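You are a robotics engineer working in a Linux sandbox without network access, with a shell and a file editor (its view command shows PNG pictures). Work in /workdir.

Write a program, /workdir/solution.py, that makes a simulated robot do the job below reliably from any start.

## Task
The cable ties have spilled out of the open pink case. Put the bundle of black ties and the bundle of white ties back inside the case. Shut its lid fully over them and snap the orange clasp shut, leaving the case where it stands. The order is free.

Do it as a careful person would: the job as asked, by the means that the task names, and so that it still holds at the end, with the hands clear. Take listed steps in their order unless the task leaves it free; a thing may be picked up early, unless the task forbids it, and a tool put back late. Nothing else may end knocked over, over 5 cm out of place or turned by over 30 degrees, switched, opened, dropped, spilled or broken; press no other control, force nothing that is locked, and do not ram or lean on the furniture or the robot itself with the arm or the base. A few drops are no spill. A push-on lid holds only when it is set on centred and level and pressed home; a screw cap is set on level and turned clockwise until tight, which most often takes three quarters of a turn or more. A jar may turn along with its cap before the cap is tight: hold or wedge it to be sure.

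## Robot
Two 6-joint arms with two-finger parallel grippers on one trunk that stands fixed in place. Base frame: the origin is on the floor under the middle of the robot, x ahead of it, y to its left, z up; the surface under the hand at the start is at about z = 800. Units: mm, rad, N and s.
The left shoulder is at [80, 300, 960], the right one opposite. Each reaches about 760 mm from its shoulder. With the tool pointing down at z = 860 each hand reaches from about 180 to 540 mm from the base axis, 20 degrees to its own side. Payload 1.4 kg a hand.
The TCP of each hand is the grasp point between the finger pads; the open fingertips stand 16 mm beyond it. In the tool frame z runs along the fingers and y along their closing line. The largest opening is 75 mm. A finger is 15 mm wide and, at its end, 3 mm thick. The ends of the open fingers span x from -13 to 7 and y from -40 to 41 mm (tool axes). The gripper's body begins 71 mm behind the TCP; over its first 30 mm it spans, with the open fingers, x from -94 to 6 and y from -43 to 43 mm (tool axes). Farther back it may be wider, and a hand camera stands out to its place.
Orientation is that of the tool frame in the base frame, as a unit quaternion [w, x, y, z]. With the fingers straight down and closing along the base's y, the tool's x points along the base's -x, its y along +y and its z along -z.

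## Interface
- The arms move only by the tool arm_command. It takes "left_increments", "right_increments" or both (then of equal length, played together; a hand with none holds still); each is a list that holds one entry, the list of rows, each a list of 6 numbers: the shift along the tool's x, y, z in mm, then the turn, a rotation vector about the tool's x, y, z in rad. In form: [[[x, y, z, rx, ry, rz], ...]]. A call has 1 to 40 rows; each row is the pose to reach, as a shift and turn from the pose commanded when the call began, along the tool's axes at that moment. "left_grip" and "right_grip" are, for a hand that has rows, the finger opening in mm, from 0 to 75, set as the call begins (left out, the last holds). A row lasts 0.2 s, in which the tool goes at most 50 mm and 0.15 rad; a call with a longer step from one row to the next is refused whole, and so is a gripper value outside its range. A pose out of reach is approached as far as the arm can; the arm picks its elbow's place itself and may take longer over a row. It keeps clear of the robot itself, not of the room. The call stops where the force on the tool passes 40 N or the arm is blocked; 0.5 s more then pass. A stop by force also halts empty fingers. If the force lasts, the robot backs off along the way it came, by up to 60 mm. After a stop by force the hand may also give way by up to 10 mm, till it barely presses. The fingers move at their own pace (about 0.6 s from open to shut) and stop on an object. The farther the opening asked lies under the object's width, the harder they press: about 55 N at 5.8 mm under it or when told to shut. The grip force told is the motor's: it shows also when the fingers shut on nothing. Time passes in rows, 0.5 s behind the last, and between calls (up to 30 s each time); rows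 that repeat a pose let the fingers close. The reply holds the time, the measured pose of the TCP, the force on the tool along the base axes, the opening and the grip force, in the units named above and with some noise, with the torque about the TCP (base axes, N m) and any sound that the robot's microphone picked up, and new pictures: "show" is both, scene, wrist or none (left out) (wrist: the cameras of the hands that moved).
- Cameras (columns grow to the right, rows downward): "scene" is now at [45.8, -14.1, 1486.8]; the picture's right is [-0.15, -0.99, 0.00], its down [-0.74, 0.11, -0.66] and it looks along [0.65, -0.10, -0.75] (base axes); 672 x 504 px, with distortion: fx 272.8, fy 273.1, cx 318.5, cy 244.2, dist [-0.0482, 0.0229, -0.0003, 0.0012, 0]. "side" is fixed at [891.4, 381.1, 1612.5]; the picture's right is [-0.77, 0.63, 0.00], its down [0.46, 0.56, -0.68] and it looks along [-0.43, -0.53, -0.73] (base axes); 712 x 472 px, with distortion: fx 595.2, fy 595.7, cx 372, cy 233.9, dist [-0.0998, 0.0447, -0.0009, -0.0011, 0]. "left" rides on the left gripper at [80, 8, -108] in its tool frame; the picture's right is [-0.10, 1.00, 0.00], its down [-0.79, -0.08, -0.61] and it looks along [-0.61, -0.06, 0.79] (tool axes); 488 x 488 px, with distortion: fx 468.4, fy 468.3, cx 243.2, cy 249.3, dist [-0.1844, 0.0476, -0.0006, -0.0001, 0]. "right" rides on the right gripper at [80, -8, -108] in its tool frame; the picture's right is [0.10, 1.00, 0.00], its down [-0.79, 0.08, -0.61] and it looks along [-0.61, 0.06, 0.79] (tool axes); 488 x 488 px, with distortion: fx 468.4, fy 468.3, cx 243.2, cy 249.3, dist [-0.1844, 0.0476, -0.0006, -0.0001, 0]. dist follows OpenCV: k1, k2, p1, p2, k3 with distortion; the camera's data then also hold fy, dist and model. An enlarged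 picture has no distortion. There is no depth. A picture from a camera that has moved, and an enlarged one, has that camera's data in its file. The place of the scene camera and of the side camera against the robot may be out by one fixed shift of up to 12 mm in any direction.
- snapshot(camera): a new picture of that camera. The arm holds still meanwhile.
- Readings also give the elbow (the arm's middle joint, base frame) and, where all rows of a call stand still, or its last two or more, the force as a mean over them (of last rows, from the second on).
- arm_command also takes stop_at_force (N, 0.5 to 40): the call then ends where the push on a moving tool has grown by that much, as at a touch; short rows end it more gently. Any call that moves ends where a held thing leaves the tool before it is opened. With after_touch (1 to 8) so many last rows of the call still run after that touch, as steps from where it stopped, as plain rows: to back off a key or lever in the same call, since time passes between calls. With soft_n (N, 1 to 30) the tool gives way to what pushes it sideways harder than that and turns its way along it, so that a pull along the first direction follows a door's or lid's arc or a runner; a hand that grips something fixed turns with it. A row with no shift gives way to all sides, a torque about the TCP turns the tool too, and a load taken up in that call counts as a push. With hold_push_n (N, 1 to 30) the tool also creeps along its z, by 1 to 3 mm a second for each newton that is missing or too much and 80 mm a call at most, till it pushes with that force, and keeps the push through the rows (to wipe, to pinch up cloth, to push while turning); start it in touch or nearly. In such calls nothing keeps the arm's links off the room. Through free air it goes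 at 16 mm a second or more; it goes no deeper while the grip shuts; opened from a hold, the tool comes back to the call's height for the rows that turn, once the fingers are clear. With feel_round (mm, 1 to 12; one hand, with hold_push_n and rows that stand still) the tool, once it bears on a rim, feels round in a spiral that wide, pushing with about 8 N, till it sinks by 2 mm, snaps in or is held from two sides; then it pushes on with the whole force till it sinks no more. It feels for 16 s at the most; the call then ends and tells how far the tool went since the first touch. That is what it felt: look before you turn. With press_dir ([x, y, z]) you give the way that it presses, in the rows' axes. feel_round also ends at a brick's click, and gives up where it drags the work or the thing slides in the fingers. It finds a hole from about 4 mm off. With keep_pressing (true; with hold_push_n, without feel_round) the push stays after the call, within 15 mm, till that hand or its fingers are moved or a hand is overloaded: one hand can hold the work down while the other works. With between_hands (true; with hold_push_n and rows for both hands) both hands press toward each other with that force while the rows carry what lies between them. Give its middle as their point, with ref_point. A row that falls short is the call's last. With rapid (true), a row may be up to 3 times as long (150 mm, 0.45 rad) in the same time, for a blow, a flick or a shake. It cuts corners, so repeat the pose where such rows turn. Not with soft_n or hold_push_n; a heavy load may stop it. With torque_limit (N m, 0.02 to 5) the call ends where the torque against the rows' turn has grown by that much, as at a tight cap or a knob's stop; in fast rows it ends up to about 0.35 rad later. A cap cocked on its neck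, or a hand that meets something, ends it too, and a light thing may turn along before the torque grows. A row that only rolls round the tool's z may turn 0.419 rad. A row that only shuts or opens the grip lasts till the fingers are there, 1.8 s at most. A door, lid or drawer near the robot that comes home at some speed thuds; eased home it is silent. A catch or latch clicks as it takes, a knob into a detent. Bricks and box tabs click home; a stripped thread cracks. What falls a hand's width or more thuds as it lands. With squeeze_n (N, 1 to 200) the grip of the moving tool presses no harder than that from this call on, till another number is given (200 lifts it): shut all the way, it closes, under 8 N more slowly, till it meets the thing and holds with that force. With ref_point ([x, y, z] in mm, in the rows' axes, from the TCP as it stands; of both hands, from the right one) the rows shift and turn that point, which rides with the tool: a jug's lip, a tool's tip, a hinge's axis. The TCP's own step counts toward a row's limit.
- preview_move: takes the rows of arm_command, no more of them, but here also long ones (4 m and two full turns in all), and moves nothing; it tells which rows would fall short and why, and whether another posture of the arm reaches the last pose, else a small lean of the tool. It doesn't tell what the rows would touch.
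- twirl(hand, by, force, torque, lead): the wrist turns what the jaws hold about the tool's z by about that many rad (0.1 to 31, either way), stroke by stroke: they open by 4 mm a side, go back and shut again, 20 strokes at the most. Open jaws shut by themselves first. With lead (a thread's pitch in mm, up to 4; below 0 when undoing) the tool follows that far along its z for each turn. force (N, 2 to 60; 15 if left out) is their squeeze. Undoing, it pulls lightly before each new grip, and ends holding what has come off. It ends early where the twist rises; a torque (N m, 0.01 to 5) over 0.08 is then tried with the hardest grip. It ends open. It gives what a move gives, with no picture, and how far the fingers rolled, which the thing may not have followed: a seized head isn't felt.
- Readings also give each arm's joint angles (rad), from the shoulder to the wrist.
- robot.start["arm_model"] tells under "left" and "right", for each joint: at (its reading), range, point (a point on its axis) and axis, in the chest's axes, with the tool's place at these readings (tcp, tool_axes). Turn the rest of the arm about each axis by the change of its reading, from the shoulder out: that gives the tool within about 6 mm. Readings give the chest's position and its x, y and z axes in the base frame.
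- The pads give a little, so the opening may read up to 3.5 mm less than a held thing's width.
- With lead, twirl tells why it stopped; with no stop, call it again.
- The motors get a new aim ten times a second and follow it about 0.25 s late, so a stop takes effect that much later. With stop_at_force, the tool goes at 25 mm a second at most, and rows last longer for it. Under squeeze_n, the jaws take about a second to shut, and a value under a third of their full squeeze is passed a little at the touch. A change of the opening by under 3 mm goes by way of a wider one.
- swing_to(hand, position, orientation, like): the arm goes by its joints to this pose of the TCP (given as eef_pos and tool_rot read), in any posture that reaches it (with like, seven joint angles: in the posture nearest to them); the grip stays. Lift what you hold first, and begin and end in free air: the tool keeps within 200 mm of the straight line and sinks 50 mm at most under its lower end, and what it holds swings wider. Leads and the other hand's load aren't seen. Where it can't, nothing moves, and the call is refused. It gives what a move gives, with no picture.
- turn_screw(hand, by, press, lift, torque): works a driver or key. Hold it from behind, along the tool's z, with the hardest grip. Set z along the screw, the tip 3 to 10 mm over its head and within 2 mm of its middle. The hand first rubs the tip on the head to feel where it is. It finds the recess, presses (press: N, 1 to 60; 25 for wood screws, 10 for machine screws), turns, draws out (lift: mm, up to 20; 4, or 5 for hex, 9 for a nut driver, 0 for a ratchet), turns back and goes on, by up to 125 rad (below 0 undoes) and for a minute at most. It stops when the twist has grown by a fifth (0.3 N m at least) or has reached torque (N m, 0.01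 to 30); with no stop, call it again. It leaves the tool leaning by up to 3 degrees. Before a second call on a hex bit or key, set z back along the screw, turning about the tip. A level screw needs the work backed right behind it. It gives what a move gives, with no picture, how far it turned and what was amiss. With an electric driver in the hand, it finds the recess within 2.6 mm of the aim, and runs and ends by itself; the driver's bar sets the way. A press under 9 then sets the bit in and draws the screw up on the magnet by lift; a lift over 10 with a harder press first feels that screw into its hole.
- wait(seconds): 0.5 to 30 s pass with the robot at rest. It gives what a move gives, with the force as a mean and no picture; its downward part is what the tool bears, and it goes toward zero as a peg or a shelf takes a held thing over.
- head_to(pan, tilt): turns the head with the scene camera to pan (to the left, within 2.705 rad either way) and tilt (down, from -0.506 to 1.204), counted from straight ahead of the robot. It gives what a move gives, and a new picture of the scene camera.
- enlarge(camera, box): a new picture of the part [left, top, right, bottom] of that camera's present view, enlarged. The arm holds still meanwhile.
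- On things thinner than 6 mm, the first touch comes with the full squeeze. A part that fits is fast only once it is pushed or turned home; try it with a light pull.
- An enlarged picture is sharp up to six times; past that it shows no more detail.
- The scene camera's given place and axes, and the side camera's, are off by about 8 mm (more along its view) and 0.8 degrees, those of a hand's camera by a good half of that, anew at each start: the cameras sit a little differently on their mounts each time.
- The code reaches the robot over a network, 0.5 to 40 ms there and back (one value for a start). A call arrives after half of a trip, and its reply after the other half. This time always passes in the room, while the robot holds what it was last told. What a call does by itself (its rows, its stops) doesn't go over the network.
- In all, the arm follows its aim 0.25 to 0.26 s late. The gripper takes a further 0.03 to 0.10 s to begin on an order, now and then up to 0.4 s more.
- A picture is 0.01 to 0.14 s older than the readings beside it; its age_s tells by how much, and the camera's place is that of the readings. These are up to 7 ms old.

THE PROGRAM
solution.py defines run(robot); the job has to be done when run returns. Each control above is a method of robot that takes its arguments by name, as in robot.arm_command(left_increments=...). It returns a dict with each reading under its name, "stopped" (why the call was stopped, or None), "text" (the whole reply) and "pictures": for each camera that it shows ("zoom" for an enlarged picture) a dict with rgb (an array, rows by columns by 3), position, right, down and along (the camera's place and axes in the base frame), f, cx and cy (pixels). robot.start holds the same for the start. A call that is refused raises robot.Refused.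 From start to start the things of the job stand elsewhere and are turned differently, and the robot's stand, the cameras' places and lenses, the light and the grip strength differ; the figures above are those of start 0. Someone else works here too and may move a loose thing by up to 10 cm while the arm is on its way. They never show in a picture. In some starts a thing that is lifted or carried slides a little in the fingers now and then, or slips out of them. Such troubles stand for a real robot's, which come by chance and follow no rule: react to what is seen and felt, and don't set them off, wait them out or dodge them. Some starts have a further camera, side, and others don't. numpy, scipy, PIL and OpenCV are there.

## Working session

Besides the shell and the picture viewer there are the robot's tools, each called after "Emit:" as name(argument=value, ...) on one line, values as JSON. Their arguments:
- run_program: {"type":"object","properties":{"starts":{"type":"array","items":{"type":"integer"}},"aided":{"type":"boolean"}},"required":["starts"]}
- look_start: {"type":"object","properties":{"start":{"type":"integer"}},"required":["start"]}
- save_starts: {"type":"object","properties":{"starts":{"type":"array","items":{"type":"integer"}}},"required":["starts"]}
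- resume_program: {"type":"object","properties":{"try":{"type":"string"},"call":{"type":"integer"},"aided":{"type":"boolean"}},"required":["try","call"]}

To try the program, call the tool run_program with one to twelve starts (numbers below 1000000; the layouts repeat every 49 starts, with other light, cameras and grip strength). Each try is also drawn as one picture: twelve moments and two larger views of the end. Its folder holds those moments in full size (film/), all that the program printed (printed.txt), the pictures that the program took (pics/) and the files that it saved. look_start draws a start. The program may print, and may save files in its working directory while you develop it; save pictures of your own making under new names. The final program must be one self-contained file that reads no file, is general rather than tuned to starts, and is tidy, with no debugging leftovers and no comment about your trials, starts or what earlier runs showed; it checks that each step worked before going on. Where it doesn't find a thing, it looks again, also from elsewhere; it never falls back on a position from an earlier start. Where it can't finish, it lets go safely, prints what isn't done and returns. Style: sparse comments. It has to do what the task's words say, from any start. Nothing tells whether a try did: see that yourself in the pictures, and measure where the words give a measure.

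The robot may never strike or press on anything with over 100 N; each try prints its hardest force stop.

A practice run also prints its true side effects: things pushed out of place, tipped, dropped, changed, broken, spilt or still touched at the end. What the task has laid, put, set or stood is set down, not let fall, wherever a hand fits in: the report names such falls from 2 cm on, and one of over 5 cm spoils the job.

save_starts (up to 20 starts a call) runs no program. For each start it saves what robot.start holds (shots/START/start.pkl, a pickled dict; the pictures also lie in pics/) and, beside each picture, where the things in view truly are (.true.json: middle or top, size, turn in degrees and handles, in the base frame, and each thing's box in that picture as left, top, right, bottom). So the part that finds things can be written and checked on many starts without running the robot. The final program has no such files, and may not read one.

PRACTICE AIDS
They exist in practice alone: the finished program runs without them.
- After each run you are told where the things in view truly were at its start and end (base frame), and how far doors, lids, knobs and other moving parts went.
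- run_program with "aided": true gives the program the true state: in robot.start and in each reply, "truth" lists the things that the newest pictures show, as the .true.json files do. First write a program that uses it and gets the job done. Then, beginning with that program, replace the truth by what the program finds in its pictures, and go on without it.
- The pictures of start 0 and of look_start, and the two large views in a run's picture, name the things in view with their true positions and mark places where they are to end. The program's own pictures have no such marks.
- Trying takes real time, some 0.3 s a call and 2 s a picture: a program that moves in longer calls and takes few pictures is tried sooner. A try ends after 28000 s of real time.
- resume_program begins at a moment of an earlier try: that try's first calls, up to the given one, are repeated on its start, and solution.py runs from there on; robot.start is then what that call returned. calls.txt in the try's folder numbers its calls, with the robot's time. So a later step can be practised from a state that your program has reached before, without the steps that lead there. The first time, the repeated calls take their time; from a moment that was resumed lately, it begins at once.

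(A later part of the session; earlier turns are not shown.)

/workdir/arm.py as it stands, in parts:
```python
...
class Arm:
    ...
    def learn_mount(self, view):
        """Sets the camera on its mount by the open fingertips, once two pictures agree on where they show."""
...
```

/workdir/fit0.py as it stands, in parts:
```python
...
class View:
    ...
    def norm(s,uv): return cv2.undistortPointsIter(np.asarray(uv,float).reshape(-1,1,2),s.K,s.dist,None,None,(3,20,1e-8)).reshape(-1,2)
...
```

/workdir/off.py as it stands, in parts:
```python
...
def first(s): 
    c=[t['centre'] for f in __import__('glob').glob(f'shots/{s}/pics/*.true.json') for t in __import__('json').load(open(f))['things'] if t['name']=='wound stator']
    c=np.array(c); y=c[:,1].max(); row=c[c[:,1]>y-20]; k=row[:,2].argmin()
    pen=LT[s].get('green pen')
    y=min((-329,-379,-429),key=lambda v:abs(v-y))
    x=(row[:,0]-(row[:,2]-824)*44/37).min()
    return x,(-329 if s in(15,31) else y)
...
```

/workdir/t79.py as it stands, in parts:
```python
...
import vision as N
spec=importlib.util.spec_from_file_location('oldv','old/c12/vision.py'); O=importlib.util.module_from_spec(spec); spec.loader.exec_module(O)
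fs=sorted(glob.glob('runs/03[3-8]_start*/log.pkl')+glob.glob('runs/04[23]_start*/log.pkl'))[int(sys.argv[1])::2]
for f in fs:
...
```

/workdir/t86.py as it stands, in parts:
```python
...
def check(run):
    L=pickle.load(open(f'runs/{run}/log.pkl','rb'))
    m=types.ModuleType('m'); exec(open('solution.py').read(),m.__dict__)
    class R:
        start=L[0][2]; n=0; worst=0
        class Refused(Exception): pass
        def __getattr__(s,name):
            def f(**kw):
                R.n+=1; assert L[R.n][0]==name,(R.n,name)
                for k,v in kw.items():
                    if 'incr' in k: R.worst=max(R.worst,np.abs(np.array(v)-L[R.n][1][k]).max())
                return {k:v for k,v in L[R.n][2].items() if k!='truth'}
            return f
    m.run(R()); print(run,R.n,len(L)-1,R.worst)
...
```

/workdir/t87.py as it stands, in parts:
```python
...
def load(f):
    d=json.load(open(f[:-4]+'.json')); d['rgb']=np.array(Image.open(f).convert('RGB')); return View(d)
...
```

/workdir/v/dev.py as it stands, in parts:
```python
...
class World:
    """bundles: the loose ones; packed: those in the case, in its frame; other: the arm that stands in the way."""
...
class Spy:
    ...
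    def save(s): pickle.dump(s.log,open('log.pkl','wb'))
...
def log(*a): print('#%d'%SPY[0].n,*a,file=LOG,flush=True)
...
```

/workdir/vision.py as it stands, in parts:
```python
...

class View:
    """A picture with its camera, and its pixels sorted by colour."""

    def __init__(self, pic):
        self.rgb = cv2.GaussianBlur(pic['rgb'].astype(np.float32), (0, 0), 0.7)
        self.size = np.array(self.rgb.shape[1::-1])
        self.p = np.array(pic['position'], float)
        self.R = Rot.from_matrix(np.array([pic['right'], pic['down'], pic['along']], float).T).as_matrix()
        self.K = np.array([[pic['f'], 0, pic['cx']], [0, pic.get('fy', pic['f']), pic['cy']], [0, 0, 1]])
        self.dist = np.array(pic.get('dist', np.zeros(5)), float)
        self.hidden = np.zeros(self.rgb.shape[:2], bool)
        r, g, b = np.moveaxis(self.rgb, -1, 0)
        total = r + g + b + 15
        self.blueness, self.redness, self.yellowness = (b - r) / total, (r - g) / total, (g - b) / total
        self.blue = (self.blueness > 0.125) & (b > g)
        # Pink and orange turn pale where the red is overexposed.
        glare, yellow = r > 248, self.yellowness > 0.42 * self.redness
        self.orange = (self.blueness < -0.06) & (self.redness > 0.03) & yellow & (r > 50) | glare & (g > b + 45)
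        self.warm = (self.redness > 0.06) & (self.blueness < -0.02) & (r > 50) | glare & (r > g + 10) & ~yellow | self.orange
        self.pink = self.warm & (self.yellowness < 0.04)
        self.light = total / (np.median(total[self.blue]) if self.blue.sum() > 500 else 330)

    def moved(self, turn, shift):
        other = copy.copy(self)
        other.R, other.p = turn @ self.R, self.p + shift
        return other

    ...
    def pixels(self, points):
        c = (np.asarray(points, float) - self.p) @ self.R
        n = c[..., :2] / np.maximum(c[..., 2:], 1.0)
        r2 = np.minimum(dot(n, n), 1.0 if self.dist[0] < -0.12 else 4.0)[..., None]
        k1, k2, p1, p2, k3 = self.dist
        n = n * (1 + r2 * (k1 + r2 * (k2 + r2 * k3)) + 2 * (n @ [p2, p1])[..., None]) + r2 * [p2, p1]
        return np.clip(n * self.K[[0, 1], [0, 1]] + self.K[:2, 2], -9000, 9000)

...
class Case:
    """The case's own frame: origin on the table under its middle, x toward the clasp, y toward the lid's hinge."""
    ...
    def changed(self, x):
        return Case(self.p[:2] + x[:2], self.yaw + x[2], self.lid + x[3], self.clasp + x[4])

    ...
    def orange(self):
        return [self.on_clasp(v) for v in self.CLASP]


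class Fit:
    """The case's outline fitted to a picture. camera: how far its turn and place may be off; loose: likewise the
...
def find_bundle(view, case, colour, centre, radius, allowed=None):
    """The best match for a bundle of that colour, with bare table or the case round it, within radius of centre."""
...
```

```bash
cd /workdir && cat arm.py && grep -n "View(" *.py | grep -v "^t[0-9]" | grep -v solution
```

```text
import numpy as np
from vision import *


def between(a, b, shift, turn):
    """Poses on the straight way from pose a to pose b, without a."""
    d, w = b[0] - a[0], rotvec(a[1].T @ b[1])
    n = int(np.ceil(max(1, np.linalg.norm(d) / shift, np.linalg.norm(w) / turn)))
    t = np.arange(1, n + 1)[:, None] / n
    return a[0] + t * d, a[1] @ rot(t * w)


class Arm:
    """One arm. Its model takes joint readings to poses over the table; its camera keeps that model calibrated."""
    PLAY = np.radians([0.18, 0.62, 0.45, 0.33, 0.22, 0.26])
    GIVE = np.array([1, 1, 1, 2.5, 5, 5])
    # Joint offsets, two link lengths, the shoulder's place, the camera's turn and shift on its mount.
    SPREAD = np.r_[np.radians([1.5, 1.5, 1.5, 3.5, 1.5, 3]), 4, 4, 15, 15, 3, [0.005] * 3, [4] * 3]
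    DRIFT = np.r_[np.radians([0, 0.05, 0.05, 0.15, 0.1, 0.1]), 0, 0, 0.3, 0.3, 0.8, [0] * 6]

    def __init__(self, robot, side):
        self.robot, self.side = robot, side
        self.model = self.nominal = Kinematics(robot.start, side)
        self.errors, self.cov, self.looks = np.zeros(17), np.diag(self.SPREAD ** 2), 0
        self.take(robot.start)
        self.restart()
        self.held = self.source = self.mate = None
        self.sightings, self.mounted = [], False
        self.learn_mount(View(robot.start['pictures'][side]))

    def take(self, reply):
        self.reply = reply
        self.q = np.array(reply[self.side + '_joint angles'])[JOINTS]
        self.read = self.nominal.forward(self.q)[:2]
        self.gap = reply[self.side + '_finger_gap']

    def restart(self):
        self.aim, self.sent, self.lead, self.trim = self.q, self.q, np.zeros(6), np.zeros(6)

    def pose(self, q=None):
        return self.model.forward(self.q if q is None else q)[:2]

    def steps(self, a, b, shift, turn):
        """Joint vectors from a to b, without a, between which the tool moves no more than shift and turn."""
        p, R, _ = self.nominal.forward(np.linspace(a, b, 9))
        shifts = np.linalg.norm(np.diff(p, axis=0), axis=1) / shift
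        turns = np.linalg.norm(rotvec(R[:-1].swapaxes(1, 2) @ R[1:]), axis=1) / turn
        return np.linspace(a, b, 1 + int(np.ceil(8 * max(*shifts, *turns, 0.01))))[1:]

    def send(self, qs, grip=None, **options):
        """Plays joint vectors as rows. False where the arm was stopped on the way."""
        qs = np.concatenate([self.steps(a, b, 47, 0.14) for a, b in zip([self.sent, *qs], qs)])
        for part in np.split(qs, range(40, len(qs), 40)):
            (p0, R0, _), (p, R, _) = self.nominal.forward(self.sent), self.nominal.forward(part)
            call = dict(options, **{self.side + '_increments': [np.c_[(p - p0) @ R0, rotvec(R0.T @ R)].tolist()]})
            if grip is not None:
                call[self.side + '_grip'] = grip
            self.take(self.robot.arm_command(**call))
            self.sent = part[-1]
            if self.reply['stopped']:
                self.mate.take(self.reply)
                self.mate.restart()
            if self.reply['stopped'] or any('out of reach' in key for key in self.reply):
                self.restart()
                return False
        return True

    def follow(self, path, pace=34, **options):
        """Goes through joint vectors, each joint sent a little ahead to make up for its friction."""
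        rows = []
        for q in path:
            for step in self.steps(self.aim, q, pace, min(pace / 200, 0.11)):
                ahead = np.clip(2.3 * (step - self.aim), -self.PLAY, self.PLAY)
                self.aim, self.lead = step, np.clip(self.lead + ahead, -self.PLAY, self.PLAY)
                rows.append(step + self.lead + self.trim)
        return self.send(rows, **options)

    def line(self, p, R=None, **options):
        here = self.pose(self.aim)
        q, room = self.model.inverse(*between(here, (p, here[1] if R is None else R), 36, 0.11))
        return room.min() > -0.1 and self.follow(q, **options)

    def miss(self):
        return self.pose(self.aim)[0] - self.pose()[0]

    def jacobian(self):
        return (self.pose(self.q + 1e-3 * np.eye(6))[0] - self.pose()[0]) / 1e-3

    def press(self, depth):
        """Aims that much farther in the way that the joints give, so that the push goes straight down."""
        J = self.jacobian()
        give = self.GIVE * J[:, 2]
        return self.follow([self.aim - depth * give / np.linalg.norm(give @ J)], pace=3)

    def correct(self, gain):
        """Trims the next commands by the smallest joint changes that would cancel the TCP's present miss."""
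        J = self.jacobian()
        change = gain * J @ np.linalg.solve(J.T @ J + 900 * np.eye(3), np.clip(self.miss(), -7, 7))
        self.trim = np.clip(self.trim + change, -0.02, 0.02)
        self.lead = np.clip(self.lead + 1.5 * change, -self.PLAY, self.PLAY)

    def settle(self, tries=3):
        """Takes out the arm's miss. False where it is so large that something must be in the way."""
        for _ in range(tries):
            if 1.8 < np.linalg.norm(self.miss()) < 18:
                self.correct(0.6)
                self.follow([self.aim])
        return np.linalg.norm(self.miss()) < 10

    def lift(self, by=50 * UP):
        """Raises the hand; at the edge of its reach the wrist stays back, so that the tool leans a little."""
        p, R = self.pose()
        leaning = rot(np.outer([0, 0.06, 0.12, 0.24], unit(np.cross(p - self.model.base, UP)))) @ R
        room = self.model.inverse(p + by, leaning)[1]
        return self.line(p + by, leaning[np.minimum(room, -0.03).argmax()], pace=25)

    def rest(self):
        """The hand goes on swinging in the joints' play after the motors have stopped."""
        self.take(self.robot.wait(seconds=1))

    def holds(self):
        if self.held is not None and self.reply['stopped']:
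            self.rest()
        if self.gap < 4:
            self.held = None
        return self.held is not None

    def grip(self, gap):
        self.follow([self.aim] * 2, grip=gap)

    def placed(self, view, errors):
        """The hand camera's view, moved to where the model says the camera is."""
        p, R, _ = self.nominal.adjusted(errors).forward(self.q)
        place = p + R @ (self.read[1].T @ (view.p - self.read[0]) + errors[14:])
        return view.moved(R @ rot(errors[11:14]) @ self.read[1].T, place - view.p)

    def update(self, residual, slack=()):
        """Kalman step on the model's errors and on further offsets with spread slack. Gives a surprise score,
        those offsets, and a function that adopts the result."""
        root = np.linalg.cholesky(self.cov + np.diag(self.DRIFT ** 2))
        u, cov = solve(lambda u: residual(self.errors + root @ u[:17], u[17:] * slack), np.ones(17 + len(slack)))
        errors = self.errors + root @ u[:17]

        def adopt():
            self.errors, self.cov, self.model = errors, root @ cov[:17, :17] @ root.T, self.nominal.adjusted(errors)

        return dot(u, u) + (residual(errors, u[17:] * slack) ** 2).sum(), u[17:] * slack, adopt

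    def learn_mount(self, view):
        """Sets the camera on its mount by the open fingertips, once two pictures agree on where they show."""
        seen = None if self.mounted or self.gap < 73 else fingertips(view, *self.read, self.gap)
        if seen is None:
            return
        tips = (FINGER_RIM[2] + [0, self.gap / 2, 0]) * [[1, -1, 1], [1, 1, 1]]

        def residual(errors, _):
            (p, R, _), camera = self.nominal.adjusted(errors).forward(self.q), self.placed(view, errors)
            c = (p + tips @ R.T - camera.p) @ camera.R
            return ((c[:, :2] / c[:, 2:] - seen) * view.K[0, 0]).ravel() / 1.2

        if any(np.abs(seen - other).max() * view.K[0, 0] < 3.5 for other in self.sightings):
            surprise, _, adopt = self.update(residual)
            self.mounted = surprise < 24
            log('mount', self.side, len(self.sightings), round(surprise, 1))
            if self.mounted:
                adopt()
        self.sightings.append(seen)

    def learn_case(self, view, fit, slack):
        """Matches the model to a fit of the case in this hand's picture; gives the case where it then stands."""
        white = np.linalg.inv(np.linalg.cholesky(fit.cov[:6, :6] * 6))

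        def residual(errors, x):
            camera, case = self.placed(view, errors), fit.case.changed(np.r_[x, 0, 0])
            return white @ np.r_[rotvec(fit.case.R @ case.R.T @ camera.R @ fit.view.R.T),
                                 fit.case.world(case.local(camera.p)) - fit.view.p]

        for spread in (slack, 60):
            surprise, x, adopt = self.update(residual, np.array([1, 1, 0.005]) * spread)
            if surprise < 40:
                adopt()
                self.looks += 1
                return fit.case.changed(np.r_[x, 0, 0])
        return None
arm.py:29:        self.learn_mount(View(robot.start['pictures'][side]))
exp5.py:6:    v=View(S.head_to(pan=-0.05,tilt=0.95)['pictures']['scene'])
fit0.py:86:                v=View(pic); E,O=edges(v.rgb); E=v.norm(E); O=v.norm(O) if len(O) else O
fit1.py:29:    v=View(pic); P=np.array(o[h+'_eef_pos']);Q=quat_matrix(o[h+'_tool_rot'])
spy.py:22:    v=View(S.start['pictures']['scene'])
spy.py:26:    a.send([a.aim+a.lead],show='both'); v=View(a.reply['pictures'][a.side])
task.py:74:            wide = View(self.robot.head_to(pan=pan, tilt=0.95)['pictures']['scene'])
task.py:77:            raw = View(self.robot.enlarge(camera='scene', box=box.tolist())['pictures']['zoom'])
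task.py:115:        raw = View(self.robot.snapshot(camera=arm.side)['pictures'][arm.side])
```

```bash
cd /workdir && for f in t97.py t76.py t81.py t92.py; do echo "## $f"; cat $f; done; sed -n 55,175p task.py
```

```text
## t97.py
import pickle,glob,sys,importlib.util,numpy as np
np.set_printoptions(suppress=True,precision=2)
spec=importlib.util.spec_from_file_location('v',sys.argv[1]); M=importlib.util.module_from_spec(spec); spec.loader.exec_module(M)
E=[]
for f in sorted(glob.glob('runs/04[79]_start*/log.pkl')+glob.glob('runs/052_start*/log.pkl')):
    L=pickle.load(open(f,'rb')); T={}; sight=None
    for n,(name,kw,o) in enumerate(L):
        for t in o.get('truth',[]): T[t['name']]=t
        if name!='enlarge' or 'orange case clasp' not in T: continue
        lid,cl=T['pink case lid']['now'],T['orange case clasp']['now']
        case=M.Case(T['pink case']['centre'],np.radians(T['pink case']['yaw']),np.radians(lid),np.radians(cl))
        if sight and lid>100: continue
        raw=M.View(o['pictures']['zoom'])
        if not sight:
            fit=M.Fit(raw,case,(0.012,9),(30,0.3,0.2,0.3),(15,5,1.2)); sight=fit.view.R@raw.R.T,fit.view.p-raw.p; off=fit.case.p-case.p
        else: fit=M.Fit(raw.moved(*sight),case.changed([*off[:2],0,0,0]),(0,0),(20,0.1,0.15,0.3),(15,5,1.2))
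        e=[np.degrees(fit.case.lid)-lid,np.degrees(fit.case.clasp)-cl,np.linalg.norm(fit.case.p-case.p-off),fit.length,fit.share,lid,cl]; E.append(e)
        if abs(e[0])>1.5 and lid<1 or abs(e[1])>(3 if cl<3 else 8) or fit.share<0.85: print(f[5:-8],n,np.round(e,2))
E=np.array(E); np.set_printoptions(suppress=True,precision=2)
print(len(E)); print(np.percentile(E[E[:,6]<3][:,:5],[0,5,50,95,100],axis=0)); print(np.percentile(E[E[:,6]>3][:,:5],[0,5,50,95,100],axis=0))
## t76.py
import pickle,sys,numpy as np
from vision import *
np.set_printoptions(suppress=True,linewidth=200,precision=1)
D=pickle.load(open('v/inside.pkl','rb'))[int(sys.argv[1])::2]
for run,n,pic,hid,R,p,cp,yaw,truth in D:
    v=View(pic); v.hidden=np.unpackbits(hid).reshape(v.hidden.shape)>0; v.R,v.p=R,p; case=Case(cp,yaw)
    for colour,t in truth.items():
        b=find_bundle(v,case,colour,case.p,100,case.covers)
        inside=abs(t[0])<95 and abs(t[1])<55
        print('IN ' if inside else 'OUT','%.2f'%b.score,run,n,colour,case.local(b.p),t,'err %.0f'%np.linalg.norm((case.local(b.p)-t)[:2]))
## t81.py
import pickle,sys,numpy as np,importlib.util
spec=importlib.util.spec_from_file_location('v',sys.argv[1]); M=importlib.util.module_from_spec(spec); spec.loader.exec_module(M)
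E=[]
for run,n,pic,hid,R,p,cp,yaw,truth in pickle.load(open('v/clasps.pkl','rb')):
    v=M.View(pic); v.hidden=np.unpackbits(hid).reshape(v.hidden.shape)>0; v.R,v.p=R,p
    f=M.Fit(v,M.Case(cp+[2,-2,0],yaw,0,0),(0.06,15),(0,0,0.1,0.3))
    e=np.degrees(f.case.clasp)-truth; s=np.degrees(f.cov[10,10]**0.5); E.append((e,s,truth))
    if abs(e)>6 or not f.good: print(run,n,truth,'err %.0f sigma %.1f'%(e,s),f.length,round(f.share,2))
E=np.array(E); ok=E[:,1]<5.7
print(len(E),'sure',ok.sum(),'shut: err',np.percentile(E[ok&(E[:,2]<1),0],[0,5,50,95,100]).round(1),'open',np.percentile(E[ok&(E[:,2]>1),0],[0,5,50,95,100]).round(1))
## t92.py
import sys,glob,pickle,numpy as np,cv2
from PIL import Image
from task import *
np.set_printoptions(suppress=True,linewidth=200,precision=2)
rows=[]
for d in sorted(sum((glob.glob(f'runs/{r}_start*/log.pkl') for r in sys.argv[1:]),[])):
    L=pickle.load(open(d,'rb')); n,kw,o=[l for l in L if 'zoom' in l[2].get('pictures',{})][-1]
    T={t['name']:t for l in L for t in l[2].get('truth',[])}; c=T['pink case']
    if T['pink case lid']['now']>3: continue
    v=View(o['pictures']['zoom']); case=Case(c['centre'],np.radians(c['yaw']),0,0)
    top=v.covered([case.world(block((-60,60),(-25,25),(44,)))])
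    f=Fit(v.aligned(case.pink(),40),case,(0.02,9),(0,0,.1,.3)); lip=f.view.covered([case.world(block((102,108),(-8,8),(47,)))])
    print(d[5:-8],'lid',np.median(v.rgb[top],0).round(),'warm %.2f'%v.warm[top].mean(),'lip',np.median(v.rgb[lip],0).round(),'orange %.2f'%v.orange[lip].mean(),'table',np.median(v.rgb[v.blue],0).round(),f.length,np.degrees(f.case.clasp).round(1))
    if '106' in d:
        im=o['pictures']['zoom']['rgb']; mk=im.copy(); mk[v.warm]=(255,0,0); mk[v.orange]=(255,255,0); mk[v.blue]=(0,0,160)
        Image.fromarray(np.hstack([im,mk])).resize((1200,int(600*im.shape[0]/im.shape[1]))).save('v/pic.png')
        for arm in sorted(self.arms, key=lambda a: -a.looks):
            if best is None or best[2] > 9:
                x, cost = plan(self.world, arm, *args)
                if best is None or cost + 4 < best[2]:
                    best = arm, x, cost
        log(plan.__name__, best[0].side, best[1] if plan is not plan_look else '', round(best[2], 1))
        return best

    def choose(self, plan, *args):
        """Like cheapest, but planned with an arm that has been calibrated."""
        while (best := self.cheapest(plan, *args))[0].looks < 2:
            self.calibrate(best[0])
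        return best

    def survey(self):
        """With both arms out of the way, finds the case, the bundles and the obstacles in the head camera."""
        for arm in self.arms:
            self.park(arm)
        for pan in (-0.05, 0.3, -0.4):
            wide = View(self.robot.head_to(pan=pan, tilt=0.95)['pictures']['scene'])
            corners = wide.pixels(block((230, 860), (-340, 330), (TABLE,)) @ turn(2, pan + 0.05).T)
            box = np.r_[np.maximum(corners.min(0), 0), np.minimum(corners.max(0), wide.size - 1)].astype(int)
            raw = View(self.robot.enlarge(camera='scene', box=box.tolist())['pictures']['zoom'])
            known = self.sight is not None and pan == -0.05
            fit = self.find_case(raw.moved(*self.sight) if known else raw, (0, 0) if known else (0.012, 9))
            if fit:
                break
        else:
            raise Stuck('the case was not found')
        sight = fit.view.R @ raw.R.T, fit.view.p - raw.p
        self.sight = self.sight or sight
        world, view, wide = self.world, fit.view, wide.moved(*sight)
        world.case = fit.case

        def allowed(spots):
            unchecked = np.linalg.norm(spots[..., None, :] - self.refuted, axis=-1).min(-1) > 40
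            return (spots[..., 0] > 230) & unchecked & ~fit.case.covers(spots)

        for colour in COLOURS:
            b = find_bundle(view, fit.case, colour, np.array([540.0, 0.0]), 330, allowed)
            log('survey', colour, b.p, round(b.score, 2))
            world.bundles.pop(colour, None)
            if b.score > (0.65 if colour in world.packed else 0.55):
                world.note(colour, b)
        wide.hide(world.case.pink() + world.case.orange() + [bundle_solid(b) for b in world.bundles.values()], 7)
        world.room = Room(wide)

    def find_case(self, view, camera):
        last = self.world.case
        if last:
            fit = Fit(view, last, camera, (20, 0.1, 0.15, 0.3), (15, 5, 1.2))
            if fit.good and fit.share > 0.75:
                return fit
        lids = [Case.LID_OPEN] + ([0.0, 0.9] if last else [])
        fits = [Fit(view, guess, camera, (30, 0.3, 0.2, 0.3), (15, 5, 1.2)) for guess in guess_cases(view, lids)[:3]]
        return max((f for f in fits if f.good), key=lambda f: f.length * f.share, default=None)

    def picture(self, arm):
        """The hand camera's view as read, and as the arm's model places it with the hand's own parts left out."""
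        arm.rest()
        raw = View(self.robot.snapshot(camera=arm.side)['pictures'][arm.side])
        arm.learn_mount(raw)
        view = arm.placed(raw, arm.errors)
        balls, radii = arm_balls(arm, arm.q, arm.gap, arm.held)
        solids = np.split((balls[:FINGERS, None] + CUBE * radii[:FINGERS, None, None] * 0.6).reshape(-1, 3), 2)
        if arm.held is not None:
            solids.append((balls[-len(arm.held):, None] + 8 * CUBE).reshape(-1, 3))
        view.hide(solids, 5)
        raw.hidden = view.hidden
        return raw, view

    def look_at_case(self, arm, points, hint=None, distance=270, slack=8):
        """Finds the case anew with the hand's camera, which also calibrates that arm. Gives the fit, or None."""
        pose, _ = plan_look(self.world, arm, self.world.case.world(points), hint, distance, 0 if arm.looks else 25)
        if not self.travel(arm, *pose, grip=OPEN if arm.held is None else None):
            return None
        raw, view = self.picture(arm)
        views = view, view.aligned(self.world.case.pink())
        fit = max((Fit(v, self.world.case, (0.06, 15), (0, 0, 0.1, 0.3)) for v in views), key=lambda f: f.length * f.share)
        case = arm.learn_case(raw, fit, slack) if fit.good else None
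        log('look case', fit.length, round(fit.share, 2), case and (case.p - self.world.case.p).round(1), np.degrees([fit.case.lid, fit.case.clasp]).round(1), 'gaze', view.R[2, 2].round(2))
        if case is None:
            return None
        self.world.case, fit.view = case, arm.placed(raw, arm.errors)
        return fit

    def case_in_place(self, arm, tolerance):
        view = self.picture(arm)[1]
        inside = view.covered(self.world.case.pink())
        wrong = (view.blue & inside | view.pink & ~inside)[~view.hidden].sum()
        log('in place', (wrong / (view.blue | view.pink)[~view.hidden].sum()).round(3))
        return wrong < tolerance * (view.blue | view.pink)[~view.hidden].sum()

    def calibrate(self, arm):
        for roll in (0, 0.9, -0.9, 0.4):
            if arm.looks < 2:
                hint = aimed(arm, self.world.case.p, 0.4, 0, roll)
                if not self.look_at_case(arm, RIM, hint, 310, 1.5):
                    self.survey()
        if arm.looks < 2:
            raise Stuck('the hand camera does not find the case')

    def look_for(self, arm, colour, points, hint=None, distance=250):
        """A weak match may be partly hidden, and gets a second look aimed right at it."""
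        for _ in range(2):
            pose, _ = plan_look(self.world, arm, points, hint, distance)
            if not self.travel(arm, *pose, grip=OPEN):
                break
            b = find_bundle(self.picture(arm)[1], self.world.case, colour, points.mean(0), 120)
            log('look for', colour, (b.p - points.mean(0)).round(1), round(b.score, 2))
            if b.score > 0.55:
                return b
            if b.score < 0.3:
                break
            points, hint, distance = b.points(), None, 250
        return None

    def confirm(self, arm, colour, hint):
        """Looks at the bundle from near by; True if it lies about where it was thought to."""
        old = self.world.bundles[colour]
        new = self.look_for(arm, colour, old.points(), hint)
```

```bash
cd /workdir && cat > t112.py <<'E'
import json,glob,numpy as np,cv2,os,pickle
from PIL import Image
np.set_printoptions(suppress=True,linewidth=200,precision=3)
D={}
for r in sorted(glob.glob('runs/04[5-9]_*')+glob.glob('runs/05*_*')):
    for f in sorted(glob.glob(f'{r}/pics/*.png')):
        k=f.split('_')[-1][:-4]; k='hand' if k in('left','right') else k
        if k=='side' or 'start209' in f: continue
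        a=cv2.GaussianBlur(np.array(Image.open(f).convert('RGB')).astype(np.float32),(0,0),0.7)[::3,::3]
        t=a.sum(-1)+15; bl=(a[...,2]-a[...,0])/t; m=(bl>0.06)&(a[...,2]>a[...,1]*1.1)
        if m.sum()<50: print(f); continue
        x=a[m]; D.setdefault(k,[]).append([*np.median(x/x[:,1:2],0)[[0,2]],m.mean(),np.median(bl[m]),np.percentile(bl[m],10)])
for k,v in D.items(): print(k,len(v),'r/g b/g share blueness p10'); print(np.percentile(v,[0,1,5,25,50,75,95,99,100],axis=0))
E
python3 t112.py
```

```text
hand 1228 r/g b/g share blueness p10
[[0.601 1.256 0.04  0.105 0.066]
 [0.638 1.312 0.074 0.147 0.069]
 [0.657 1.359 0.152 0.175 0.08 ]
 [0.69  1.423 0.392 0.207 0.112]
 [0.712 1.463 0.466 0.224 0.145]
 [0.736 1.51  0.578 0.243 0.162]
 [0.778 1.575 0.728 0.268 0.188]
 [0.812 1.602 0.801 0.278 0.205]
 [0.861 1.653 0.853 0.302 0.23 ]]
scene 363 r/g b/g share blueness p10
[[0.648 1.328 0.16  0.187 0.099]
 [0.654 1.331 0.199 0.188 0.115]
 [0.663 1.401 0.218 0.203 0.14 ]
 [0.687 1.446 0.241 0.221 0.152]
 [0.706 1.472 0.283 0.233 0.157]
 [0.716 1.503 0.325 0.244 0.163]
 [0.731 1.518 0.348 0.252 0.173]
 [0.741 1.567 0.362 0.265 0.185]
 [0.746 1.57  0.368 0.267 0.197]]
zoom 300 r/g b/g share blueness p10
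[[0.656 1.311 0.427 0.178 0.126]
 [0.66  1.316 0.489 0.181 0.136]
 [0.67  1.386 0.535 0.198 0.151]
 [0.693 1.436 0.583 0.215 0.169]
 [0.714 1.467 0.626 0.228 0.179]
 [0.722 1.496 0.656 0.24  0.192]
 [0.743 1.515 0.752 0.25  0.199]
 [0.752 1.563 0.763 0.261 0.206]
 [0.755 1.567 0.765 0.263 0.226]]
```

```bash
cd /workdir && mkdir -p old/c15 && cp kin.py vision.py arm.py world.py plan.py task.py old/c15/ && python3 - <<'E'
import re
s=open('vision.py').read()
s=s.replace('''class View:
    """A picture with its camera, and its pixels sorted by colour."""

    def __init__(self, pic):
''','''TABLE_TINT, GRIPPER_TINT = (0.705, 1, 1.47), (0.97, 1, 0.98)


def white_balance(rgb, true_tint):
    """Gains that take out a camera's colour cast, from a picture mostly filled by a surface of known tint."""
    rgb = cv2.GaussianBlur(rgb.astype(np.float32), (0, 0), 2) + 0.01
    cast = rgb / rgb[..., 1:2] / true_tint
    alike = (np.abs(np.log(cast)).max(-1) < 0.22) & (rgb.min(-1) > 15) & (rgb.max(-1) < 240)
    return np.float32(1 / np.median(cast[alike], 0) if alike.sum() > 500 else 1)


class View:
    """A picture with its camera, and its pixels sorted by colour."""

    def __init__(self, pic, gains=1):
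''')
s=s.replace('''        r, g, b = np.moveaxis(self.rgb, -1, 0)
        total = r''','''        r, g, b = np.moveaxis(self.rgb * gains, -1, 0)
        total = r''')
s=s.replace("glare, yellow = r > 248, self","glare, yellow = self.rgb[..., 0] > 248, self")
open('vision.py','w').write(s)
E
cat > t113.py <<'E'
import glob,pickle,numpy as np
from PIL import Image
from vision import *
np.set_printoptions(suppress=True,linewidth=200,precision=3)
L=lambda f:np.array(Image.open(f).convert('RGB'))
seen={}
for r in sorted(glob.glob('runs/0[345]*_start*')):
    if glob.glob(r+'/pics/000_left.png'): seen[r.split('start')[1]]=r
G=[];names=[];dev=[]
for k,r in seen.items():
    g=[white_balance(L(r+'/pics/000_scene.png'),TABLE_TINT)]+[white_balance(L(r+f'/pics/000_{s}.png')[-40:],GRIPPER_TINT) for s in('left','right')]
    G.append(np.array([x*np.ones(3) for x in g])[:,[0,2]].ravel()); names.append(k)
    for i,s in enumerate(('left','right')):
        v=[]
        for f in sorted(glob.glob(r+f'/pics/*_{s}.png'))[:12]:
            a=cv2.GaussianBlur(L(f).astype(np.float32),(0,0),.7)[::3,::3]; t=a.sum(-1)+15; m=((a[...,2]-a[...,0])/t>0.06)&(a[...,2]>1.1*a[...,1]); x=a[m]; v.append(np.median(x/x[:,1:2],0))
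        if len(v)>3: v=np.median(v,0); dev.append([*v[[0,2]],*(v*g[i+1])[[0,2]]])
G=np.array(G); print(len(G),'scene r b, left r b, right r b'); print(np.percentile(G,[0,2,10,50,90,98,100],axis=0))
for i in np.argsort(-np.abs(np.log(G)).max(1))[:8]: print(names[i],G[i])
print('table in hand cams raw / balanced'); print(np.percentile(dev,[0,2,10,50,90,98,100],axis=0), np.std(dev,0))
E
python3 t113.py; sed -n 30,54p task.py
```

```text
53 scene r b, left r b, right r b
[[0.954 0.934 0.942 0.913 0.882 0.898]
 [0.962 0.954 0.95  0.913 0.915 0.913]
 [0.971 0.968 0.97  0.938 0.954 0.959]
 [1.004 0.998 1.001 0.999 0.992 0.998]
 [1.049 1.043 1.048 1.032 1.046 1.058]
 [1.075 1.064 1.077 1.07  1.078 1.094]
 [1.085 1.107 1.08  1.075 1.112 1.126]]
209 [0.989 1.064 1.001 1.046 0.882 1.126]
204 [1.018 0.969 1.056 0.913 1.078 0.898]
203 [1.064 0.934 1.064 0.913 1.112 0.938]
201 [0.965 1.107 0.966 1.075 0.914 1.095]
106 [1.037 0.972 1.078 0.942 1.069 0.913]
87 [1.018 0.966 1.005 0.919 1.058 0.939]
210 [1.085 0.954 1.08  0.922 1.038 0.964]
1015 [1.01  0.963 1.037 0.949 1.048 0.927]
table in hand cams raw / balanced
[[0.645 1.299 0.626 1.37 ]
 [0.655 1.369 0.672 1.388]
 [0.672 1.399 0.693 1.434]
 [0.709 1.47  0.711 1.463]
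 [0.742 1.544 0.727 1.491]
 [0.767 1.578 0.735 1.523]
 [0.802 1.591 0.74  1.535]] [0.029 0.056 0.017 0.028]
        for other in self.arms:
            if other is not arm and self.world.other is None:
                self.park(other)
        q, room = arm.model.inverse(p, R)
        arm.trim = np.zeros(6)
        return room > -0.1 and arm.follow(plan_way(self.world, arm, q, max(arm.gap, grip or 0)), grip=grip)

    def approach(self, arm, above, p, R, grip=None, check=None):
        """Comes to p by way of a pose in free air, and stops once on the way to take out the arm's miss."""
        if not self.travel(arm, above, R, grip) or check and not check():
            return False
        for spot, pace, tries in ((p + 12 * unit(above - p), 12, 3), (p, 4, 1)):
            if not arm.line(spot, R, pace=pace) or not arm.settle(tries):
                return False
        return True

    def park(self, arm):
        """While the room is not known yet, the hand rises before it swings aside."""
        if np.abs(arm.aim - PARKED).max() > 0.01:
            raised = np.r_[arm.aim[0], PARKED[1:]]
            arm.follow(plan_way(self.world, arm, PARKED, arm.gap) if self.world.room else [raised, PARKED])

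    def cheapest(self, plan, *args):
        """The arm whose plan costs least; one that has not been used yet has to be clearly better."""
        best = None
```

```bash
cd /workdir && sed -n 1,29p task.py && python3 - <<'E'
s=open('arm.py').read()
s=s.replace("""        self.learn_mount(View(robot.start['pictures'][side]))
""","""        first = robot.start['pictures'][side]
        self.gains = white_balance(first['rgb'][-40:], GRIPPER_TINT)
        self.learn_mount(View(first, self.gains))
""")
open('arm.py','w').write(s)
s=open('task.py').read()
s=s.replace("['pictures']['scene'])\n            corners","['pictures']['scene'], self.gains)\n            corners")
s=s.replace("['pictures']['zoom'])","['pictures']['zoom'], self.gains)")
s=s.replace("['pictures'][arm.side])","['pictures'][arm.side], arm.gains)")
open('task.py','w').write(s)
E
grep -n "gains" task.py arm.py
```

```text
import copy
import numpy as np
from plan import *
from arm import *

COLOURS = ('black', 'white')
PARKED = np.array([-0.6, -0.3, 1.7, 1.3, np.pi / 2, 0])
RIM = block((-70, 70), (-30, 30), (45,))
LID_SHUT, CLASP_SHUT = 0.07, 0.056
CUBE = block((-1, 1), (-1, 1), (-1, 1))


class Stuck(Exception):
    pass


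def bundle_solid(b):
    return b.p + block((-75, 75), (-16, 16), (-6, 6)) @ b.R.T


class Job:
    def __init__(self, robot):
        self.robot = robot
        self.arms = [Arm(robot, 'right'), Arm(robot, 'left')]
        self.arms[0].mate, self.arms[1].mate = self.arms[::-1]
        self.world, self.sight = World(None, None), None
        self.refuted, self.picked, self.doubted = [np.zeros(3)], [], set()

    def travel(self, arm, p, R, grip=None):
task.py:74:            wide = View(self.robot.head_to(pan=pan, tilt=0.95)['pictures']['scene'], self.gains)
task.py:77:            raw = View(self.robot.enlarge(camera='scene', box=box.tolist())['pictures']['zoom'], self.gains)
task.py:115:        raw = View(self.robot.snapshot(camera=arm.side)['pictures'][arm.side], arm.gains)
arm.py:30:        self.gains = white_balance(first['rgb'][-40:], GRIPPER_TINT)
arm.py:31:        self.learn_mount(View(first, self.gains))
```

```bash
cd /workdir && python3 - <<'E'
s=open('task.py').read()
s=s.replace("""        self.world, self.sight = World(None, None), None
""","""        self.world, self.sight = World(None, None), None
        self.gains = white_balance(robot.start['pictures']['scene']['rgb'], TABLE_TINT)
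""")
open('task.py','w').write(s)
E
cat > t114.py <<'E'
"""regressions with / without the white balance: argv[1] = 0 or 1"""
import pickle,glob,sys,numpy as np
from PIL import Image
import vision as M
np.set_printoptions(suppress=True,precision=2,linewidth=200)
ON=int(sys.argv[1]); L_=lambda f:np.array(Image.open(f).convert('RGB'))
def gains(run,n=None):
    if not ON: return 1
    run=run if run.startswith('runs/') else 'runs/'+run
    if n is None: return M.white_balance(L_(run+'/pics/000_scene.png'),M.TABLE_TINT)
    side=[f for k in (n,n+1,n-1) for f in glob.glob(f'{run}/pics/{k:03d}_*.png')][0].split('_')[-1]
    assert side in('left.png','right.png')
    return M.white_balance(L_(f'{run}/pics/000_{side}')[-40:],M.GRIPPER_TINT)
E=[]
for f in sorted(glob.glob('runs/03[3-8]_start*/log.pkl')+glob.glob('runs/04[2379]_start*/log.pkl')+glob.glob('runs/05[24]_start*/log.pkl')):
    L=pickle.load(open(f,'rb')); T={}; sight=None
    g=M.white_balance(L[0][2]['pictures']['scene']['rgb'],M.TABLE_TINT) if ON else 1
    for n,(name,kw,o) in enumerate(L):
        for t in o.get('truth',[]): T[t['name']]=t
        if name!='enlarge' or 'orange case clasp' not in T: continue
        lid,cl=T['pink case lid']['now'],T['orange case clasp']['now']
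        case=M.Case(T['pink case']['centre'],np.radians(T['pink case']['yaw']),np.radians(lid),np.radians(cl))
        if sight and lid>100: continue
        raw=M.View(o['pictures']['zoom'],g)
        if not sight:
            fit=M.Fit(raw,case,(0.012,9),(30,0.3,0.2,0.3),(15,5,1.2)); sight=fit.view.R@raw.R.T,fit.view.p-raw.p; off=fit.case.p-case.p
        else: fit=M.Fit(raw.moved(*sight),case.changed([*off[:2],0,0,0]),(0,0),(20,0.1,0.15,0.3),(15,5,1.2))
        e=[np.degrees(fit.case.lid)-lid,np.degrees(fit.case.clasp)-cl,np.linalg.norm(fit.case.p-case.p-off),fit.length,fit.share,lid,cl]; E.append(e)
        if abs(e[0])>2.5 and lid<1 or abs(e[1])>(4 if cl<3 else 12) or fit.share<0.8: print(f[5:-8],n,np.round(e,2))
E=np.array(E)
print(len(E)); print(np.percentile(E[E[:,6]<3][:,:5],[0,5,50,95,100],axis=0)); print(np.percentile(E[E[:,6]>3][:,:5],[0,5,50,95,100],axis=0))
def gain_of(run,n):
    if not ON: return 1
    L=pickle.load(open(f'runs/{run}/log.pkl','rb')); side=[s for s in L[n][2]['pictures']][0]; assert side in('left','right')
    return M.white_balance(L[0][2]['pictures'][side]['rgb'][-40:],M.GRIPPER_TINT)
E=[]
for run,n,pic,hid,R,p,cp,yaw,truth in pickle.load(open('v/clasps.pkl','rb')):
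    v=M.View(pic,gain_of(run,n)); v.hidden=np.unpackbits(hid).reshape(v.hidden.shape)>0; v.R,v.p=R,p
    f=M.Fit(v,M.Case(cp+[2,-2,0],yaw,0,0),(0.06,15),(0,0,0.1,0.3))
    e=np.degrees(f.case.clasp)-truth; s=np.degrees(f.cov[10,10]**0.5) if f.length else 99; E.append((e,s,truth))
    if abs(e)>6 or not f.good: print(run,n,truth,'err %.0f sigma %.1f'%(e,s),f.length,round(f.share,2))
E=np.array(E); ok=E[:,1]<5.7
print(len(E),'sure',ok.sum(),'shut: err',np.percentile(E[ok&(E[:,2]<1),0],[0,5,50,95,100]).round(1),'open',np.percentile(E[ok&(E[:,2]>1),0],[0,5,50,95,100]).round(1))
S={}
for run,n,pic,hid,R,p,cp,yaw,truth in pickle.load(open('v/inside.pkl','rb')):
    v=M.View(pic,gain_of(run,n)); v.hidden=np.unpackbits(hid).reshape(v.hidden.shape)>0; v.R,v.p=R,p; case=M.Case(cp,yaw)
    for colour,t in truth.items():
        b=M.find_bundle(v,case,colour,case.p,100,case.covers)
        S.setdefault((colour,abs(t[0])<95 and abs(t[1])<55),[]).append(b.score)
for k,v in sorted(S.items()): print(k,len(v),np.percentile(v,[0,3,10,50,90,100]))
E
(timeout 560 python3 t114.py 0 > v/r0.txt 2>&1 & timeout 560 python3 t114.py 1 > v/r1.txt 2>&1; wait); echo OFF; cat v/r0.txt; echo ON; cat v/r1.txt
```

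```text
OFF
033_start1 93 [-16.27   0.07  18.97 196.     0.22  47.4   61.3 ]
033_start1 95 [-14.56   0.06  12.93 184.     0.23  47.4   61.3 ]
033_start1 97 [ -9.09   0.     9.16 236.     0.31  47.4   61.3 ]
340
[[ -0.65  -2.04   0.04 376.     0.86]
 [ -0.36  -1.58   0.09 529.8    0.93]
 [  0.1    0.72   0.45 616.     0.98]
 [  1.11   1.7    0.92 658.2    1.  ]
 [  2.12   2.51   1.75 708.     1.  ]]
[[ -16.27   -3.91    0.    184.      0.22]
 [  -0.73   -1.41    0.    556.      0.97]
 [   0.02    0.15    0.24  680.      0.99]
 [   0.72    4.82    0.84 1028.      1.  ]
 [   1.59    8.88   18.97 1148.      1.  ]]
Traceback (most recent call last):
  File "/workdir/t114.py", line 37, in <module>
    for run,n,pic,hid,R,p,cp,yaw,truth in pickle.load(open('v/clasps.pkl','rb')):
                                                      ~~~~^^^^^^^^^^^^^^^^^^^^^
FileNotFoundError: [Errno 2] No such file or directory: 'v/clasps.pkl'
ON
033_start1 93 [-16.27   0.06  19.27 188.     0.22  47.4   61.3 ]
033_start1 95 [-14.69   0.06  13.38 200.     0.23  47.4   61.3 ]
033_start1 97 [ -9.19   0.     9.61 236.     0.3   47.4   61.3 ]
052_start1007 72 [  3.21  -3.79   0.67 448.     0.98  -0.    70.  ]
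340
[[ -0.5   -2.15   0.01 352.     0.88]
 [ -0.38  -1.7    0.1  537.8    0.92]
 [  0.09   0.7    0.43 616.     0.98]
 [  1.05   1.82   0.92 666.2    1.  ]
 [  1.91   2.16   1.76 696.     1.  ]]
[[ -16.27   -4.71    0.    188.      0.22]
 [  -0.72   -1.18    0.    568.      0.97]
 [   0.02    0.21    0.24  680.      0.99]
 [   0.72    4.89    0.82 1032.      1.  ]
 [   3.21    8.61   19.27 1136.      1.  ]]
Traceback (most recent call last):
  File "/workdir/t114.py", line 37, in <module>
    for run,n,pic,hid,R,p,cp,yaw,truth in pickle.load(open('v/clasps.pkl','rb')):
                                                      ~~~~^^^^^^^^^^^^^^^^^^^^^
FileNotFoundError: [Errno 2] No such file or directory: 'v/clasps.pkl'
```

```bash
cd /workdir && grep -l "inside.pkl\|clasps.pkl" *.py; ls v | head -50; df -h /workdir | tail -1; for f in $(grep -l "dump.*\(inside\|clasps\).pkl" *.py); do echo "## $f"; cat $f; done
```

```text
t114.py
t75.py
t76.py
t77.py
t78.py
t80.py
t81.py
t82.py
a.png
a.txt
b.png
b.txt
claspdata.pkl
dev.py
guard.pkl
inhand.pkl
looks_042_start14.pkl
m.png
m209.png
m209b.png
o1.txt
o2.txt
pic.png
r0.txt
r1.txt
rec_038_start36.pkl
rec_043_start40.pkl
rec_043_start46.pkl
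room0.pkl
room1.pkl
room10.pkl
room11.pkl
room12.pkl
room13.pkl
room14.pkl
room15.pkl
room16.pkl
room17.pkl
room19.pkl
room2.pkl
room20.pkl
room21.pkl
room22.pkl
room23.pkl
room24.pkl
room25.pkl
room26.pkl
room27.pkl
room28.pkl
room29.pkl
room3.pkl
room30.pkl
room31.pkl
room32.pkl
room33.pkl
room34.pkl
room35.pkl
room36.pkl
/dev/vda        252G  7.0G   75G   9% /
## t75.py
# collects the hand views of the open case's inside with their truth
import pickle,re,glob,sys,numpy as np
from plan import *
from arm import *
out=[]
for f in sorted(glob.glob('runs/03[3-8]_start*/log.txt')+glob.glob('runs/04[23]_start*/log.txt')):
    rows={}
    for l in open(f):
        m=re.match(r'#(\d+) inside (\w+) .* TRUE \[(.*)\] yaw (\S+) tilt (\S+)',l)
        if m: rows.setdefault(int(m[1]),{})[m[2]]=np.array(m[3].split(),float)
    if not rows: continue
    L=pickle.load(open(f[:-3]+'pkl','rb'))
    class Rb: start=L[0][2]
    for n,truth in rows.items():
        side=L[n][1]['camera']; arm=Arm(Rb,side); arm.take(L[n-1][2])
        T={}
        for e in L[:n+1]:
            for t in e[2].get('truth',[]): T[t['name']]=t
        case=Case(T['pink case']['centre'],np.radians(T['pink case']['yaw']))
        pic=L[n][2]['pictures'][side]; view=View(pic)
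        balls,radii=arm_balls(arm,arm.q,arm.gap)
        view.hide(np.split((balls[:FINGERS, None] + block((-1,1),(-1,1),(-1,1)) * radii[:FINGERS, None, None] * 0.6).reshape(-1, 3), 2),5)
        fit=max((Fit(v,case,(0.06,15),(0,0,0.1,0.3)) for v in (view,view.aligned(case.pink()))),key=lambda f:f.length*f.share)
        if fit.good: out.append((f[5:-8],n,pic,np.packbits(view.hidden),fit.view.R,fit.view.p,case.p,case.yaw,truth))
pickle.dump(out,open('v/inside.pkl','wb')); print(len(out))
## t80.py
import pickle,re,glob,sys,numpy as np
from plan import *
from arm import *
out=[]
for f in sorted(glob.glob('runs/03[3-8]_start*/log.txt')+glob.glob('runs/04[23]_start*/log.txt')):
    rows={int(m[1]):float(m[2]) for l in open(f) if (m:=re.match(r'#(\d+) clasp (?!in).* clasp (\S+)',l))}
    if not rows: continue
    L=pickle.load(open(f[:-3]+'pkl','rb'))
    class Rb: start=L[0][2]
    for n,truth in rows.items():
        if L[n][0]!='snapshot': continue
        side=L[n][1]['camera']; arm=Arm(Rb,side); arm.take(L[n-1][2])
        T={}
        for e in L[:n+1]:
            for t in e[2].get('truth',[]): T[t['name']]=t
        fresh=any(t['name']=='orange case clasp' for t in L[n][2].get('truth',[]))
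        case=Case(T['pink case']['centre'],np.radians(T['pink case']['yaw']),0,np.radians(truth))
        pic=L[n][2]['pictures'][side]; view=View(pic)
        balls,radii=arm_balls(arm,arm.q,arm.gap)
        view.hide(np.split((balls[:FINGERS, None] + block((-1,1),(-1,1),(-1,1)) * radii[:FINGERS, None, None] * 0.6).reshape(-1, 3), 2),5)
        fit=max((Fit(v,case,(0.06,15),(0,0,0.1,0.3)) for v in (view,view.aligned(case.pink()))),key=lambda f:f.length*f.share)
        if fit.good and fresh: out.append((f[5:-8],n,pic,np.packbits(view.hidden),fit.view.R,fit.view.p,case.p,case.yaw,truth))
pickle.dump(out,open('v/clasps.pkl','wb')); print(len(out))
```

```bash
cd /workdir && sed -i "s#glob.glob('runs/04\[23\]_start\*/log.txt')#glob.glob('runs/04[2379]_start*/log.txt')+glob.glob('runs/05[24]_start*/log.txt')#" t75.py t80.py && (timeout 500 python3 t75.py & timeout 500 python3 t80.py; wait) 2>&1 | tail -5
```

```text
Traceback (most recent call last):
  File "/workdir/t75.py", line 12, in <module>
    L=pickle.load(open(f[:-3]+'pkl','rb'))
                  ~~~~^^^^^^^^^^^^^^^^^^^
FileNotFoundError: [Errno 2] No such file or directory: 'runs/033_start15/log.pkl'
```

```bash
cd /workdir && sed -i "s#    if not rows: continue#    if not rows or not glob.glob(f[:-3]+'pkl'): continue#" t75.py t80.py && (timeout 550 python3 t75.py > v/a.txt 2>&1 & timeout 550 python3 t80.py > v/b.txt 2>&1; wait); tail -3 v/a.txt v/b.txt; ls runs/*/log.pkl | wc -l; ls -la v/*.pkl | grep -v room
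```

```text
148
-rw-r--r-- 1 agent agent     98098 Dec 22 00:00 v/claspdata.pkl
-rw-r--r-- 1 agent agent 254790729 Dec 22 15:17 v/clasps.pkl
-rw-r--r-- 1 agent agent   1841447 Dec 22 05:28 v/guard.pkl
-rw-r--r-- 1 agent agent 128938457 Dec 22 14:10 v/inhand.pkl
-rw-r--r-- 1 agent agent 146046588 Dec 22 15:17 v/inside.pkl
-rw-r--r-- 1 agent agent  39300544 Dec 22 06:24 v/looks_042_start14.pkl
-rw-r--r-- 1 agent agent     62076 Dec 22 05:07 v/rec_038_start36.pkl
-rw-r--r-- 1 agent agent     92389 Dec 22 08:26 v/rec_043_start40.pkl
-rw-r--r-- 1 agent agent     80518 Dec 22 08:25 v/rec_043_start46.pkl
-rw-r--r-- 1 agent agent    273284 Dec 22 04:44 v/self.pkl
-rw-r--r-- 1 agent agent   1353130 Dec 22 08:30 v/state_043_start15_170.pkl
-rw-r--r-- 1 agent agent   1353130 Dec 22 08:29 v/state_043_start46_101.pkl
tail: option used in invalid context -- 3
```

```bash
cd /workdir && cat v/a.txt v/b.txt; python3 - <<'E'
s=open('t114.py').read()
a=s.index("E=[]\nfor f in"); b=s.index("def gain_of")
s=s[:a]+s[b:]
s=s.replace("def gain_of(run,n):\n    if not ON: return 1\n    L=pickle.load(open(f'runs/{run}/log.pkl','rb')); side=[s for s in L[n][2]['pictures']][0]","import functools\n@functools.lru_cache(1)\ndef load(run): return pickle.load(open(f'runs/{run}/log.pkl','rb'))\ndef gain_of(run,n):\n    if not ON: return 1\n    L=load(run); side=[s for s in L[n][2]['pictures']][0]")
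open('t115.py','w').write(s)
E
(timeout 560 python3 t115.py 0 > v/r0.txt 2>&1 & timeout 560 python3 t115.py 1 > v/r1.txt 2>&1; wait); echo OFF; cat v/r0.txt; echo ON; cat v/r1.txt
```

```text
196
342
OFF
042_start23 116 70.0 err 6 sigma 2.0 336 1.0
042_start23 127 70.0 err 6 sigma 1.9 348 0.98
342 sure 340 shut: err [-5.4 -1.4  1.   2.1  2.6] open [-5.4 -1.4  1.   2.9  6.3]
('black', np.True_) 196 [0.14 0.54 0.66 0.8  0.86 0.91]
('white', np.False_) 102 [-0.01  0.02  0.06  0.13  0.16  0.31]
('white', np.True_) 94 [0.65 0.7  0.78 0.85 0.91 0.92]
ON
038_start36 244 7.7 err 23 sigma 0.7 600 0.92
042_start0 97 70.0 err -6 sigma 3.1 424 1.0
043_start43 141 0.0 err -11 sigma 1.8 204 0.92
054_start64 110 70.0 err -27 sigma 0.9 340 0.65
342 sure 340 shut: err [-11.3  -1.4   1.    2.1   2.7] open [-26.7  -1.6   1.    3.3  22.8]
('black', np.True_) 196 [0.15 0.55 0.69 0.8  0.85 0.88]
('white', np.False_) 102 [-0.    0.03  0.06  0.13  0.17  0.31]
('white', np.True_) 94 [0.53 0.69 0.77 0.85 0.9  0.92]
```

```bash
cd /workdir && cat > t116.py <<'E'
import pickle,sys,numpy as np,cv2
from PIL import Image
import vision as M
want=[(a.split(':')[0],int(a.split(':')[1])) for a in sys.argv[1:]]
cols=[]
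for run,n,pic,hid,R,p,cp,yaw,truth in pickle.load(open('v/clasps.pkl','rb')):
    if (run,n) not in want: continue
    L=pickle.load(open(f'runs/{run}/log.pkl','rb')); side=list(L[n][2]['pictures'])[0]
    g=M.white_balance(L[0][2]['pictures'][side]['rgb'][-40:],M.GRIPPER_TINT); col=[pic['rgb']]
    for gg in (1,g):
        v=M.View(pic,gg); v.hidden=np.unpackbits(hid).reshape(v.hidden.shape)>0; v.R,v.p=R,p
        f=M.Fit(v,M.Case(cp+[2,-2,0],yaw,0,0),(0.06,15),(0,0,0.1,0.3)); print(run,n,gg,truth,np.degrees([f.case.clasp,f.case.lid]).round(1),f.length,f.share)
        mk=pic['rgb']//2; mk[v.warm]=(200,0,0); mk[v.orange]=(255,255,0); mk[v.blue]=(0,0,160); mk[v.hidden]//=2
        for s in f.case.orange(): cv2.polylines(mk,[cv2.convexHull(f.view.pixels(s).astype(np.int32))],True,(0,255,0))
        col.append(mk)
    cols.append(np.hstack(col))
im=Image.fromarray(np.vstack(cols)); im.resize((1200,im.height*1200//im.width)).save('v/pic.png')
E
python3 t116.py 038_start36:244 043_start43:141 054_start64:110
```

```text
038_start36 244 1 7.7 [ 8.5 -0.1] 596 0.932258064516129
038_start36 244 [0.94202137 1.         1.0915033 ] 7.7 [30.5 -0.8] 600 0.9198717948717948
043_start43 141 1 0.0 [-5.4 -7.1] 208 0.9759036144578314
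043_start43 141 [1.0510831 1.        0.9643951] 0.0 [-11.3  -6.9] 204 0.9230769230769231
054_start64 110 1 70.0 [73.  -2.3] 392 0.7327044025157232
054_start64 110 [1.0063313  1.         0.96649253] 70.0 [43.3  1. ] 340 0.647887323943662
```

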